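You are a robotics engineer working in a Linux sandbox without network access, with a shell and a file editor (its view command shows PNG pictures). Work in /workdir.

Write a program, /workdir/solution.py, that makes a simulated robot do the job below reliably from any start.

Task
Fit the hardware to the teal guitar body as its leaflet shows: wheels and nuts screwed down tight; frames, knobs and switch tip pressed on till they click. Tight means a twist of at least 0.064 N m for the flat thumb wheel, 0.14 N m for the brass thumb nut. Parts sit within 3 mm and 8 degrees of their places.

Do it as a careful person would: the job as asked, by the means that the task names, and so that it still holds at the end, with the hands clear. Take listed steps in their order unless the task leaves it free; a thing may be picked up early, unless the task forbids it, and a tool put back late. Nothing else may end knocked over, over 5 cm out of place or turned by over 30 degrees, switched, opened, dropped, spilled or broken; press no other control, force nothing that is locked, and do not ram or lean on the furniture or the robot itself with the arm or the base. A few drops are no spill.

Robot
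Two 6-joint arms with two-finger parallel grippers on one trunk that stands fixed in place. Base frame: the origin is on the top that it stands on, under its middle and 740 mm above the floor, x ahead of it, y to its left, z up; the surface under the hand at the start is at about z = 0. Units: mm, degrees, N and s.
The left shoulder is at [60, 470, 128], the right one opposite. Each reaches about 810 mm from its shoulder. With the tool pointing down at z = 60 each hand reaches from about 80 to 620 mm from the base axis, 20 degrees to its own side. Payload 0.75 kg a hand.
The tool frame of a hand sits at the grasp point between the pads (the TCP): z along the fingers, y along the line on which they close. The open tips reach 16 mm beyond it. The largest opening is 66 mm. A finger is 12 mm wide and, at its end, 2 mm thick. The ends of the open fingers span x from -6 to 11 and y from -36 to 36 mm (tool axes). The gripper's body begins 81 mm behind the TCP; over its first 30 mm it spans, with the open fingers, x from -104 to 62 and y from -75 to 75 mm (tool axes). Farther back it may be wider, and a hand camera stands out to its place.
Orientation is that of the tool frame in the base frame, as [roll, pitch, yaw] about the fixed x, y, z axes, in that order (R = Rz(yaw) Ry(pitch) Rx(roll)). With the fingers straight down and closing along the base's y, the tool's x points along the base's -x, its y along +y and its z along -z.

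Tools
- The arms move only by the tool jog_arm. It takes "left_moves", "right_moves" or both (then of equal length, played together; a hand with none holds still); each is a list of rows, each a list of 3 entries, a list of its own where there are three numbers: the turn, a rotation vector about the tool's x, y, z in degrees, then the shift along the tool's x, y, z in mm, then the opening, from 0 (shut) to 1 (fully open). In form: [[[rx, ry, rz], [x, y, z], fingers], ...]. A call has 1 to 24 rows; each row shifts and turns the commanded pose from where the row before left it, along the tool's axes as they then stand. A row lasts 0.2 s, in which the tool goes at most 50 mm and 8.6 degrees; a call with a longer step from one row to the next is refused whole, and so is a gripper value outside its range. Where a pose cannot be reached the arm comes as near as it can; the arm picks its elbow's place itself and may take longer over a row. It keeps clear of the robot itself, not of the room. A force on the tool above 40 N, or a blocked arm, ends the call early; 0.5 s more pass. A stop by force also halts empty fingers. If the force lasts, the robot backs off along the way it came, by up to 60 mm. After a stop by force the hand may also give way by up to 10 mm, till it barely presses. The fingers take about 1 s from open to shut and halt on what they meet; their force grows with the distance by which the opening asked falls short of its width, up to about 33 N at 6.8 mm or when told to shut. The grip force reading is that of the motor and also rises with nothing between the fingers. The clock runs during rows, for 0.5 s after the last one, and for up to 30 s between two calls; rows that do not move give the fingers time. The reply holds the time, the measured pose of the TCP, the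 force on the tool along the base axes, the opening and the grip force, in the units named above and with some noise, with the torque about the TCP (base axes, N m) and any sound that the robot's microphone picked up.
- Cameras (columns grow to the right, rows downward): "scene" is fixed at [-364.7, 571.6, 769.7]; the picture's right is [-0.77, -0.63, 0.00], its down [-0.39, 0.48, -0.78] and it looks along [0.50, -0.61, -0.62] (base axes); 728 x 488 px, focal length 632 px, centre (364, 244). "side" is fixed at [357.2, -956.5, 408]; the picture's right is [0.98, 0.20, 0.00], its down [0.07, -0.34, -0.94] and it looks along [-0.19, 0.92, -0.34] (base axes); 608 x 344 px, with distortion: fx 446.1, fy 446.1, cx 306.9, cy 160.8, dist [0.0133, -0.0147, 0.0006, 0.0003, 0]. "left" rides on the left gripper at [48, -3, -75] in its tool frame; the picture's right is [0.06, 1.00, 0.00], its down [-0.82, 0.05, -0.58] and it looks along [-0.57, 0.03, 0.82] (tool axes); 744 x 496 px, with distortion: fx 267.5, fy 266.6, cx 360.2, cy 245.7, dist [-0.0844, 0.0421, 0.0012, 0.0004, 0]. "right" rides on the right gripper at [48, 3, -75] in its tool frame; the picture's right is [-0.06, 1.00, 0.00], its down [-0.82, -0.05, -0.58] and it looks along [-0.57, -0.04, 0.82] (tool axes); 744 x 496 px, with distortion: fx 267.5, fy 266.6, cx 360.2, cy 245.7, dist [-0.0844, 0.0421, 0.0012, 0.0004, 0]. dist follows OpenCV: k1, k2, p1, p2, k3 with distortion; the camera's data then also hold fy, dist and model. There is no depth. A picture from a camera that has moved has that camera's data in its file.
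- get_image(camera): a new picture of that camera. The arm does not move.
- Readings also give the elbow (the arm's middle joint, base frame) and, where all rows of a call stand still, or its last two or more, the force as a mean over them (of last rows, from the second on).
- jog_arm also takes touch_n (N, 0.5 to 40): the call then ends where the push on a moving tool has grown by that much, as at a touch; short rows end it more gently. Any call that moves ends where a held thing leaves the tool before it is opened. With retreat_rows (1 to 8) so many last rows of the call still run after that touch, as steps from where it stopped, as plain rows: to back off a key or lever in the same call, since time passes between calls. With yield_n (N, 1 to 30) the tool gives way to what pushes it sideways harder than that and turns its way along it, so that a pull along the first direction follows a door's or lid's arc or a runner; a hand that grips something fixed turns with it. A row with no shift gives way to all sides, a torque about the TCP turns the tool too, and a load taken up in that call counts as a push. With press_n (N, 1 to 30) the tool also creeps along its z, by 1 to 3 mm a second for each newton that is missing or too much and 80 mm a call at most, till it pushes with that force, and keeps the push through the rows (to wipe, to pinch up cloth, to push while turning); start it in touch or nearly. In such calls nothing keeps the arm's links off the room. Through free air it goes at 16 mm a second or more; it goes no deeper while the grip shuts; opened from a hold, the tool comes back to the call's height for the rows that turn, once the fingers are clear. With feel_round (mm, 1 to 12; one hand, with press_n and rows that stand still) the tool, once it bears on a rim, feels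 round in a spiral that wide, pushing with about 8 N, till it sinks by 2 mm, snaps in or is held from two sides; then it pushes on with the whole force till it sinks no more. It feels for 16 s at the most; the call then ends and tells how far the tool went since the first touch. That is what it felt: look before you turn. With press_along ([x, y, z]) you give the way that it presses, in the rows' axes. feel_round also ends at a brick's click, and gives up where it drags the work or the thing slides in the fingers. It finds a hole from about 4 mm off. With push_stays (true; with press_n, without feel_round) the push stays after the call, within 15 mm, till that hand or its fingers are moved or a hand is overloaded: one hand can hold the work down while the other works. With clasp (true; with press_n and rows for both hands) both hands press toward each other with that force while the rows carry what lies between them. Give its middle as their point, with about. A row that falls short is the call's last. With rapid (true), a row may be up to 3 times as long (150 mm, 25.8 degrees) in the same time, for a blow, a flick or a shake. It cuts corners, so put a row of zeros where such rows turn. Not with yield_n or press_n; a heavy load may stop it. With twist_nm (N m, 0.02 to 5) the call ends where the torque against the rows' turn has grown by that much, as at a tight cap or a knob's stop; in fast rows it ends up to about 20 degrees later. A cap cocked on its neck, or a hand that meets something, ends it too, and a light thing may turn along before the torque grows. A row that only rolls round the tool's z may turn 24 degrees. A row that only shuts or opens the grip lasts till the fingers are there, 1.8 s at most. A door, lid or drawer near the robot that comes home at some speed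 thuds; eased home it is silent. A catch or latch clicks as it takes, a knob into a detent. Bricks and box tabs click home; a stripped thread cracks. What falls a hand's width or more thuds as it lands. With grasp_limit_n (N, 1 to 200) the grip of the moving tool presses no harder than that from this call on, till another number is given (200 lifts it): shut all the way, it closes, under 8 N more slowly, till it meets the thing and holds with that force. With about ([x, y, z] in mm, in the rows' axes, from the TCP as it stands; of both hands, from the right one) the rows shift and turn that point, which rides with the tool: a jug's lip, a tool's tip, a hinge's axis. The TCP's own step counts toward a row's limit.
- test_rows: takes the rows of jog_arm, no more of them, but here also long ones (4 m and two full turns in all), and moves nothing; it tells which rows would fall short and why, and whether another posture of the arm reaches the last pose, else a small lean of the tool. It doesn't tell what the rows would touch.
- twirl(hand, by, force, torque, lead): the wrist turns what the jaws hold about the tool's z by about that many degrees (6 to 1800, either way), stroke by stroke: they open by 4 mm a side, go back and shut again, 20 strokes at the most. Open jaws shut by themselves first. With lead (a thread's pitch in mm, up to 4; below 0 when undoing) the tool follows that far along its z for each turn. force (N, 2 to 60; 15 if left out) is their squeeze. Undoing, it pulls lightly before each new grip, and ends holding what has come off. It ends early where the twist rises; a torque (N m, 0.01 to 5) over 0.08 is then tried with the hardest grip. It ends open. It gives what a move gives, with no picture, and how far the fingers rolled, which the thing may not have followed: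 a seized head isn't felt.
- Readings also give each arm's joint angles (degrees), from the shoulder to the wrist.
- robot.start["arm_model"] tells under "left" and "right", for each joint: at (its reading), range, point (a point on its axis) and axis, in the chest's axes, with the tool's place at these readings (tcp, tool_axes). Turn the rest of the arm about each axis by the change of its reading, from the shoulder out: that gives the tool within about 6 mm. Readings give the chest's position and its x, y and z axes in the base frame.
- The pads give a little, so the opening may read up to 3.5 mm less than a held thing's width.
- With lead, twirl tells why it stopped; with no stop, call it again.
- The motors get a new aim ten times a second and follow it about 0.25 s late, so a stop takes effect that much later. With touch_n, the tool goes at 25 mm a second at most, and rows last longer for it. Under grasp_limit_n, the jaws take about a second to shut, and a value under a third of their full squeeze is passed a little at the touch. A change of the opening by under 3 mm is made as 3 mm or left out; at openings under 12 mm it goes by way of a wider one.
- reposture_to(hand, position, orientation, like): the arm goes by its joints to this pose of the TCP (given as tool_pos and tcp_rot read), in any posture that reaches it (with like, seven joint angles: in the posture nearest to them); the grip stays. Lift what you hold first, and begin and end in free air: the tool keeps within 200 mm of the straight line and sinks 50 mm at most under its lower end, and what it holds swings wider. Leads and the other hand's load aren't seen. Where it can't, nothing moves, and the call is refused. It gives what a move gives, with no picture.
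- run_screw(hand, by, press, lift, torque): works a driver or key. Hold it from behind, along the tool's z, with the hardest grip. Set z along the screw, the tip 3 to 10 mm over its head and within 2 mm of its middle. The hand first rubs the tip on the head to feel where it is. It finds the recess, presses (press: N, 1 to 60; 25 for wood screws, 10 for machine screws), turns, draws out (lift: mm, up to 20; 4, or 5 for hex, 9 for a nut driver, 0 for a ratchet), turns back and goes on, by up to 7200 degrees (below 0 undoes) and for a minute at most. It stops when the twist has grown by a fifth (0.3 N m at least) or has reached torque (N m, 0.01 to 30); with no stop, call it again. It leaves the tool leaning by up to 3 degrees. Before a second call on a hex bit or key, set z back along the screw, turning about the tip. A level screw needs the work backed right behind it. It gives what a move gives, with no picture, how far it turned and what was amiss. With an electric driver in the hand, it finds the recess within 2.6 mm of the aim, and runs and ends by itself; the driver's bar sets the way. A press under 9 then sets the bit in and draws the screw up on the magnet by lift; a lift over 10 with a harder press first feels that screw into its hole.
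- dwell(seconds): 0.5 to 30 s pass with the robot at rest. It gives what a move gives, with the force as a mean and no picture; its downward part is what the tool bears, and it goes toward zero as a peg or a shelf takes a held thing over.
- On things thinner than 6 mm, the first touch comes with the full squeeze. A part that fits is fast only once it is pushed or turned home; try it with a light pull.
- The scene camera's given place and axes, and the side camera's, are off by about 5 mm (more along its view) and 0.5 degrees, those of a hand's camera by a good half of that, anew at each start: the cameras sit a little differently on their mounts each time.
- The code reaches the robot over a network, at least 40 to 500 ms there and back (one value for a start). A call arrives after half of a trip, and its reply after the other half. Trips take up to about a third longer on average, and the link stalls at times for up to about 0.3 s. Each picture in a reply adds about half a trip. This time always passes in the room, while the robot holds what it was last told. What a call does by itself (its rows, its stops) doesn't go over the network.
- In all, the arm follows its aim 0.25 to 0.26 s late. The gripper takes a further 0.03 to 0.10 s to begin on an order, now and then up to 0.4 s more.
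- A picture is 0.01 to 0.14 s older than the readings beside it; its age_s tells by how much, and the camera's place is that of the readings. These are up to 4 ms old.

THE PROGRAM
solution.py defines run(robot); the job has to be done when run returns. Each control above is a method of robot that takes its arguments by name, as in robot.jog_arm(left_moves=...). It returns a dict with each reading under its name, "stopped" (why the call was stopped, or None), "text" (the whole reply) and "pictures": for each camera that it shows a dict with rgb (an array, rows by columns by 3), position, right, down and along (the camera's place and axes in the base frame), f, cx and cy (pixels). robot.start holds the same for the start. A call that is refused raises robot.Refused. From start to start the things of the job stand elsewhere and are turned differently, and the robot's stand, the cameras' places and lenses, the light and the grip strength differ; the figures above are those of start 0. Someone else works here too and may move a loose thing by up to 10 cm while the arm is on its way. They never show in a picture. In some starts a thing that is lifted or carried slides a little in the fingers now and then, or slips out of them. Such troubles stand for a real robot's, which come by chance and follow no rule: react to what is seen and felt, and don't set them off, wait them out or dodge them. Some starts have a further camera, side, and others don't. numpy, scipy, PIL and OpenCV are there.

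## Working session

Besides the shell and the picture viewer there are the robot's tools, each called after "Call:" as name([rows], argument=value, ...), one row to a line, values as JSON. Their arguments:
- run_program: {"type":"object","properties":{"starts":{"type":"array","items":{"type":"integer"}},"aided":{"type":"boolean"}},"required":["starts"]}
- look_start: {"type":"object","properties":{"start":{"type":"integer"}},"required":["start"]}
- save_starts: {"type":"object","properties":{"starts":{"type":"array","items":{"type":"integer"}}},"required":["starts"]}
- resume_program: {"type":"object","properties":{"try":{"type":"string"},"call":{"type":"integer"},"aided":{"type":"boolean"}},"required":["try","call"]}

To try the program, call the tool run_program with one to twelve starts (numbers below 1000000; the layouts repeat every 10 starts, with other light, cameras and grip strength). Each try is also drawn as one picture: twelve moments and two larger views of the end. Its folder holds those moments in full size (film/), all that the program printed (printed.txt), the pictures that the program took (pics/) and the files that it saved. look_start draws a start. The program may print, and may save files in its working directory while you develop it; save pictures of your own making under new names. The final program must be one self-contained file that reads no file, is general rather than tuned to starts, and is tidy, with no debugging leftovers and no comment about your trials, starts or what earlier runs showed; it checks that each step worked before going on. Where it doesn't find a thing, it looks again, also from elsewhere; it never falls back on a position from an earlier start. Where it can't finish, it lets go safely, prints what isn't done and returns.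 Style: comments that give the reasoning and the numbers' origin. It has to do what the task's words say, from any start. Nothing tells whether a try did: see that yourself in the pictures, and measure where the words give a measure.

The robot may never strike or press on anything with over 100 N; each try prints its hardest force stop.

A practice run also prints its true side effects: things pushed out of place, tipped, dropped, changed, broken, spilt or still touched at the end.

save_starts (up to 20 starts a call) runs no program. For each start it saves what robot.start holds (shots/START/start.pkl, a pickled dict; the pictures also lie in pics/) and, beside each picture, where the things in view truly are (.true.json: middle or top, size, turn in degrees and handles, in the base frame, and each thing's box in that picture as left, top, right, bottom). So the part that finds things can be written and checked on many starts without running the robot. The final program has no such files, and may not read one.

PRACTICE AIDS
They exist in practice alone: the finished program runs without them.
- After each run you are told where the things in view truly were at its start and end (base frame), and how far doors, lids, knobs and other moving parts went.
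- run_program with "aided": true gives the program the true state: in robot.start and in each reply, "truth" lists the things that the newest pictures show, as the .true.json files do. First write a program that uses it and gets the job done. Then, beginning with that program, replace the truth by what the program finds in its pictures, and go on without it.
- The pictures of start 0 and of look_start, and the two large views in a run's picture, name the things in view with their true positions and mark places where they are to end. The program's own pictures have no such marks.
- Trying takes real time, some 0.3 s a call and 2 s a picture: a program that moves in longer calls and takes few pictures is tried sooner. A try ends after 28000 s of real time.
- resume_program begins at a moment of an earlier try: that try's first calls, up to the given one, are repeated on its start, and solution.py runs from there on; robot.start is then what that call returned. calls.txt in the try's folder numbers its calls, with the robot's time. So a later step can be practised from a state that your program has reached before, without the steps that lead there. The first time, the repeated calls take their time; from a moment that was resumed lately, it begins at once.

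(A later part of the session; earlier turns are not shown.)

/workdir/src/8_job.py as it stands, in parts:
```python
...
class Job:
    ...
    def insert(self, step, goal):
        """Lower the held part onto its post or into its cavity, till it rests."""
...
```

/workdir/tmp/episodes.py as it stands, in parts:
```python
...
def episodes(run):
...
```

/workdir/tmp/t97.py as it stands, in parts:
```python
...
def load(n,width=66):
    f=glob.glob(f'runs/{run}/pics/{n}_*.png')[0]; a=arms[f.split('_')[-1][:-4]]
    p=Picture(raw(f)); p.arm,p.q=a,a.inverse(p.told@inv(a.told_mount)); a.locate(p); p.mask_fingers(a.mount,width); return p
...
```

View /workdir/tmp/span_a.png

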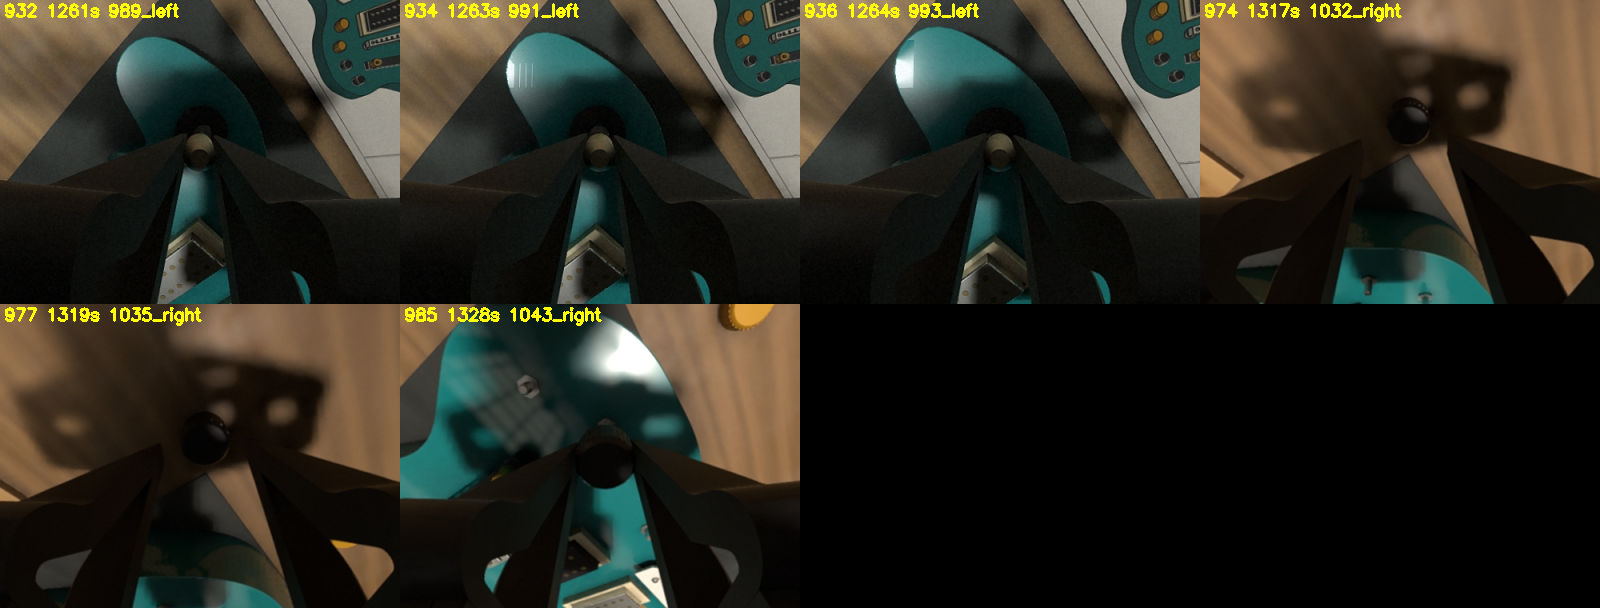

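View /workdir/tmp/span_b.png

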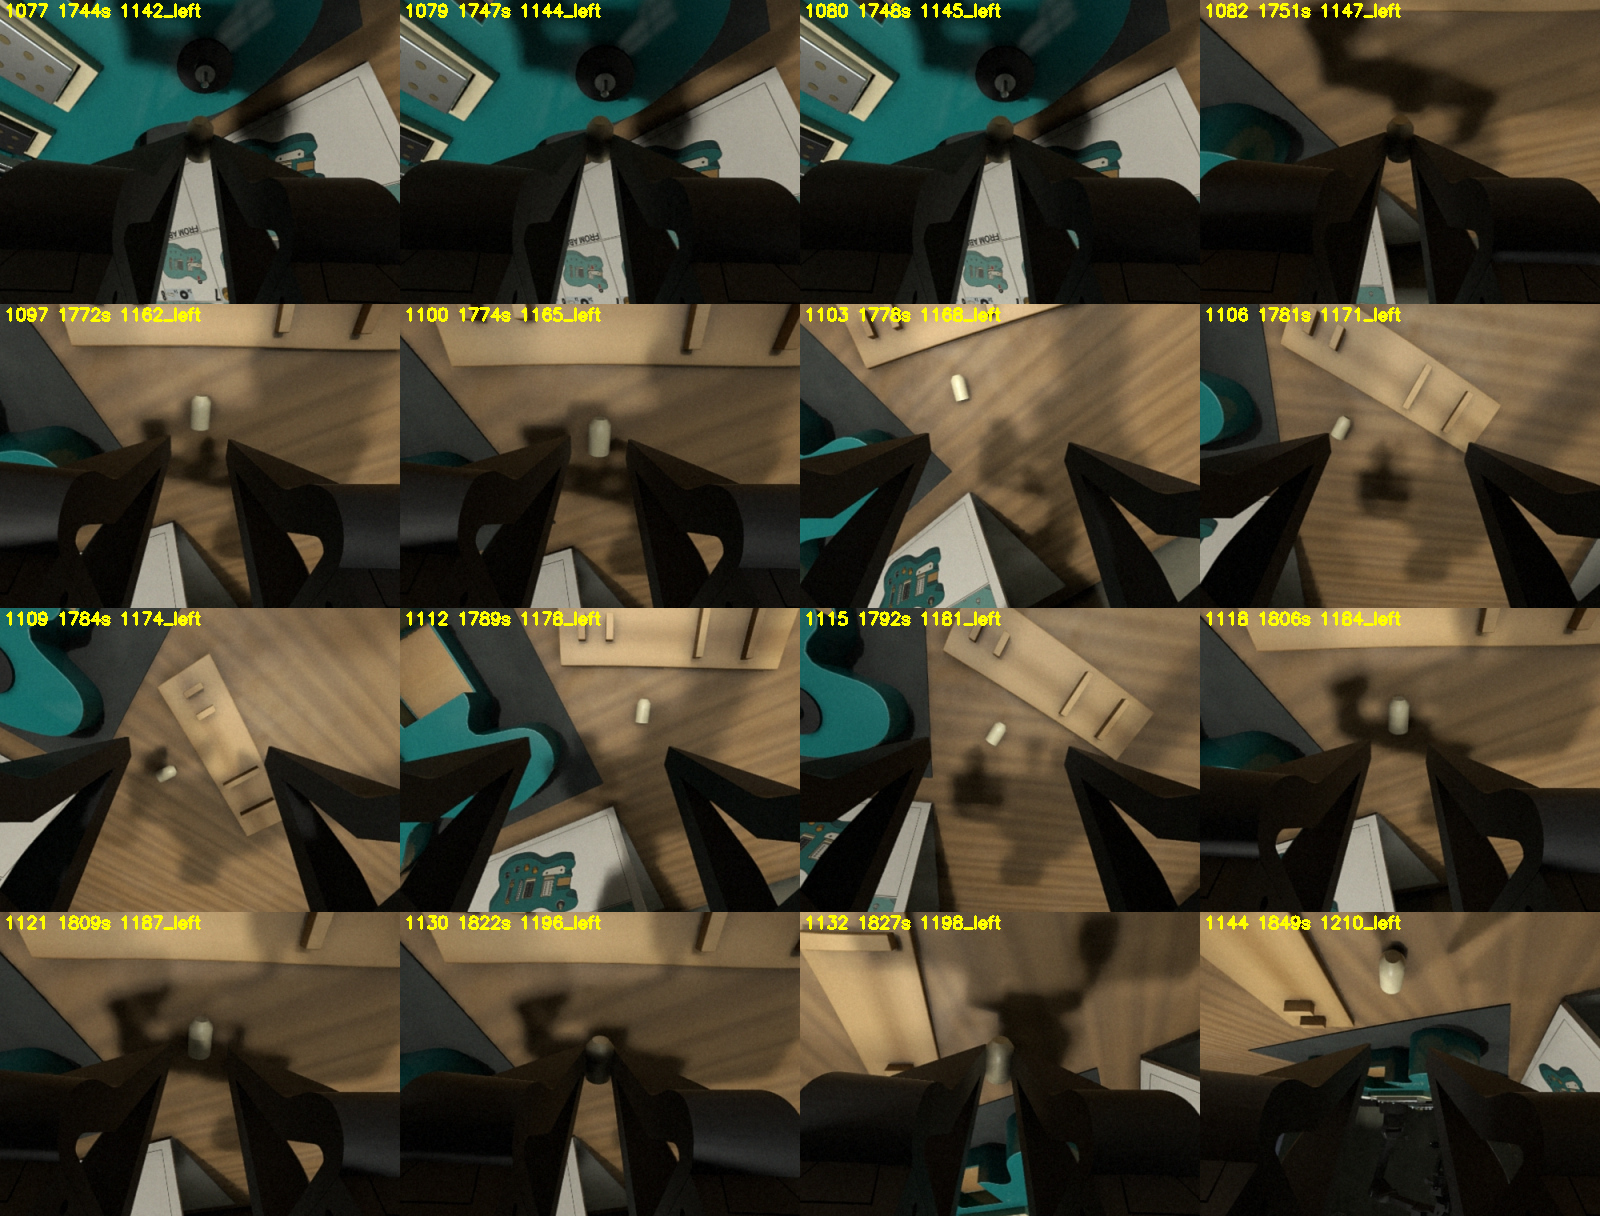

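View /workdir/tmp/span_c.png

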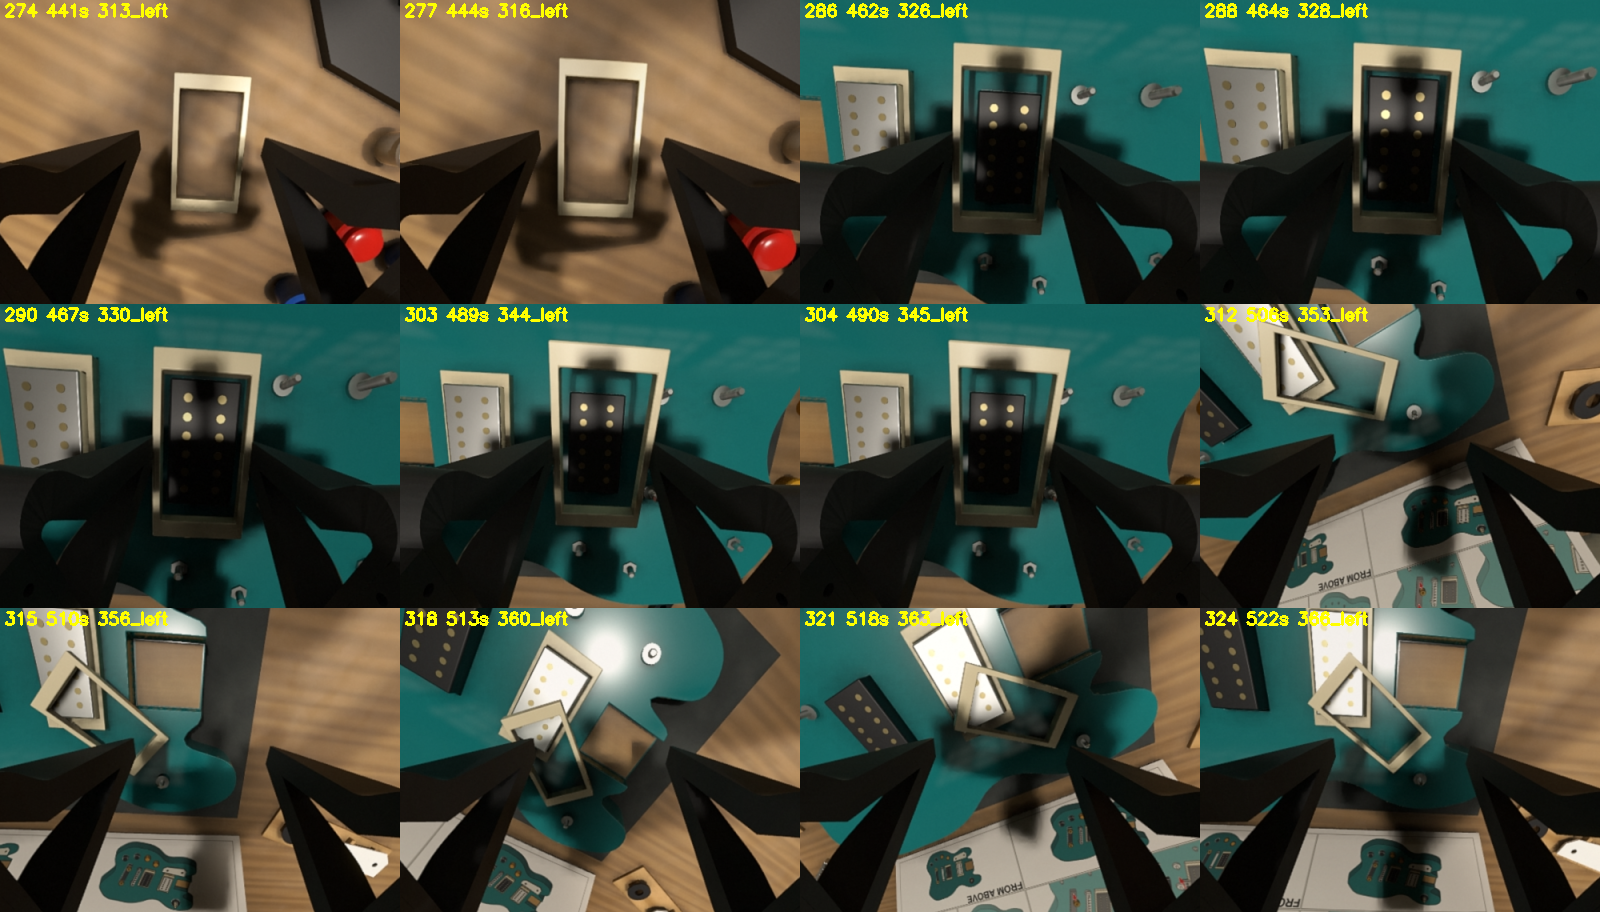

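View /workdir/tmp/span_d.png

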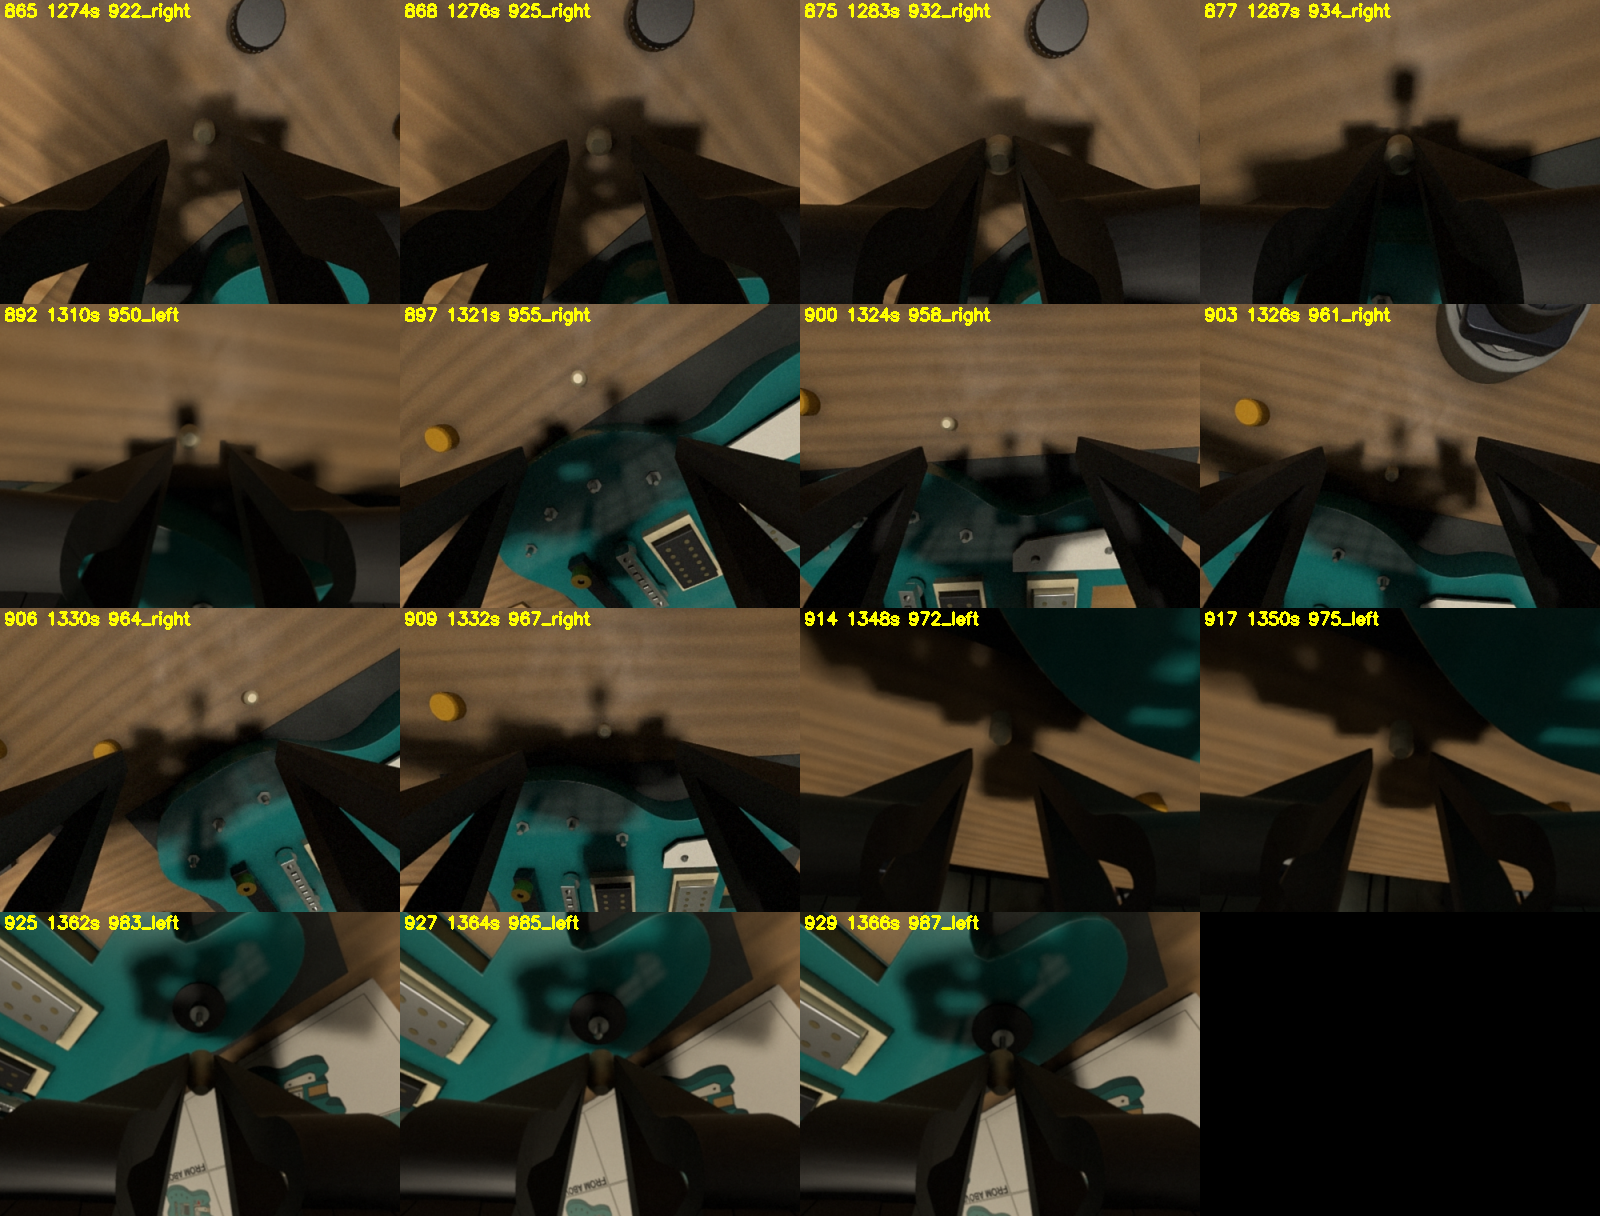

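```bash
cd /workdir; python3 - <<'E'
import sys,json,glob,cv2,numpy as np
sys.path.insert(0,'tmp')
from episodes import episodes
P,calls,_=episodes('058_start308')
T=[]
sw=np.array([430,98,60.])
for p in P:
    if calls[p[0]][0]<1270: continue
    d=json.load(open(p[4][:-4]+'.json')); v=sw-np.array(d['position'])
    z=v@d['along']
    if z<=0: continue
    u=d['cx']+d['f']*(v@d['right'])/z; w=d['cy']+d['f']*(v@d['down'])/z
    if -20<u<770 and -20<w<520:
        im=cv2.imread(p[4]); im=(255*(im/255.)**0.6).astype(np.uint8)
        b=np.pad(im,((120,120),(120,120),(0,0))); c=b[int(w)+30:int(w)+210,int(u)+30:int(u)+210]
        c=cv2.resize(c,(300,300),interpolation=cv2.INTER_CUBIC); cv2.putText(c,'%ds'%calls[p[0]][0],(4,18),0,0.6,(0,255,255),2); T.append(c)
print(len(T))
T=T[-11:]
T.append(cv2.resize(cv2.imread('runs/058_start308/film/10_1314s.png'),(300,300)))
while len(T)%4: T.append(T[0]*0)
cv2.imwrite('tmp/span.png',np.vstack([np.hstack(T[i:i+4]) for i in range(0,len(T),4)]))
E
```

```text
11
```

View /workdir/tmp/span.png

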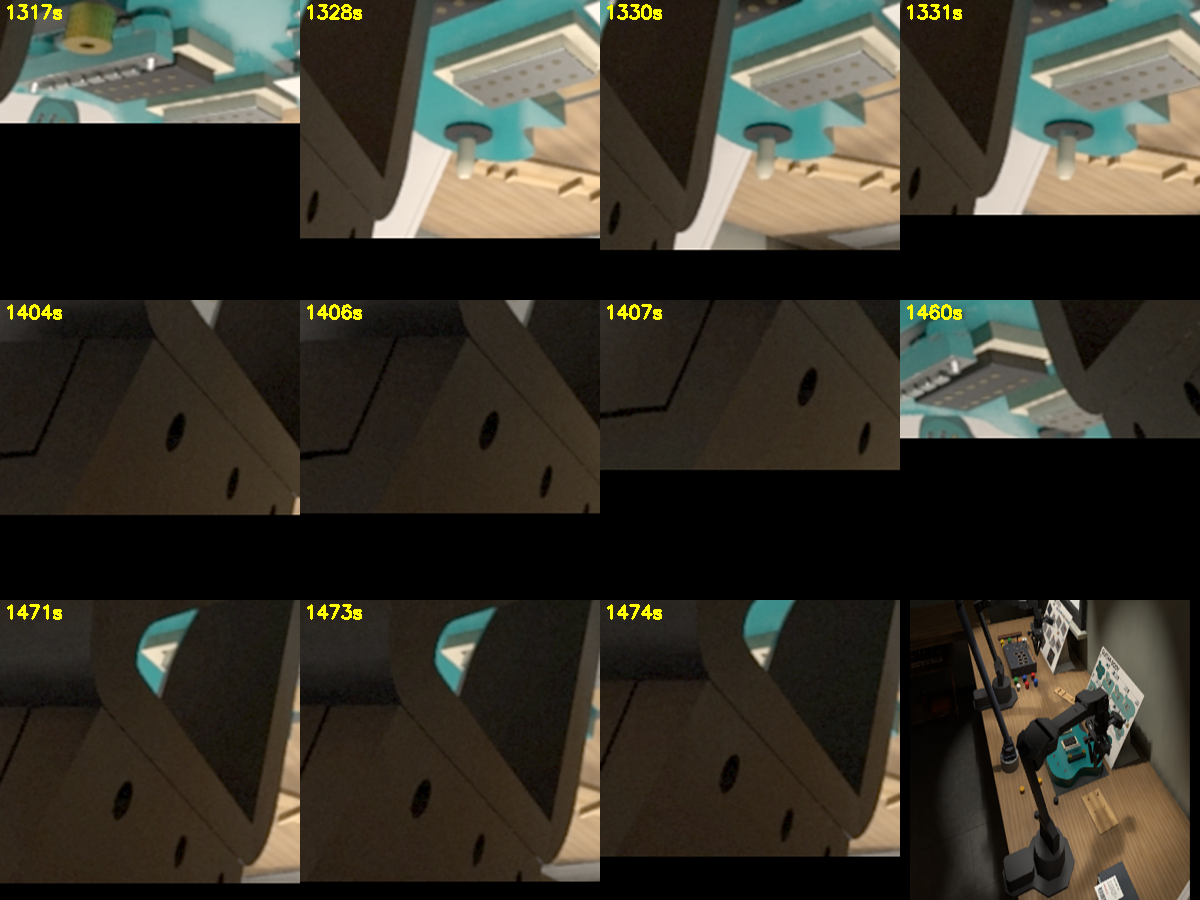

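View /workdir/runs/058_start308/film/10_1314s.png

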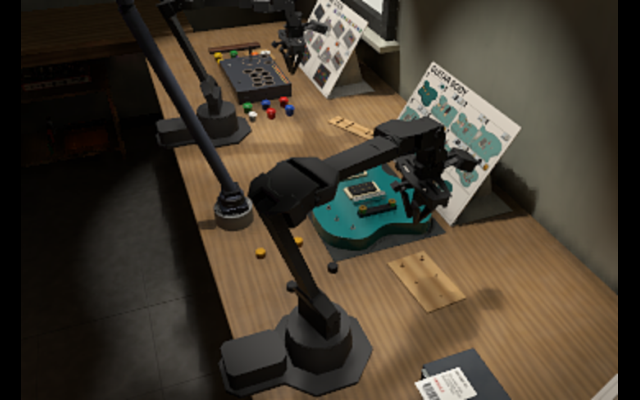

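```bash
cd /workdir; cmp solution.py runs/058_start300/solution.py && cmp solution.py old/final_e.py && echo "tested file in place"
```

```text
tested file in place
```

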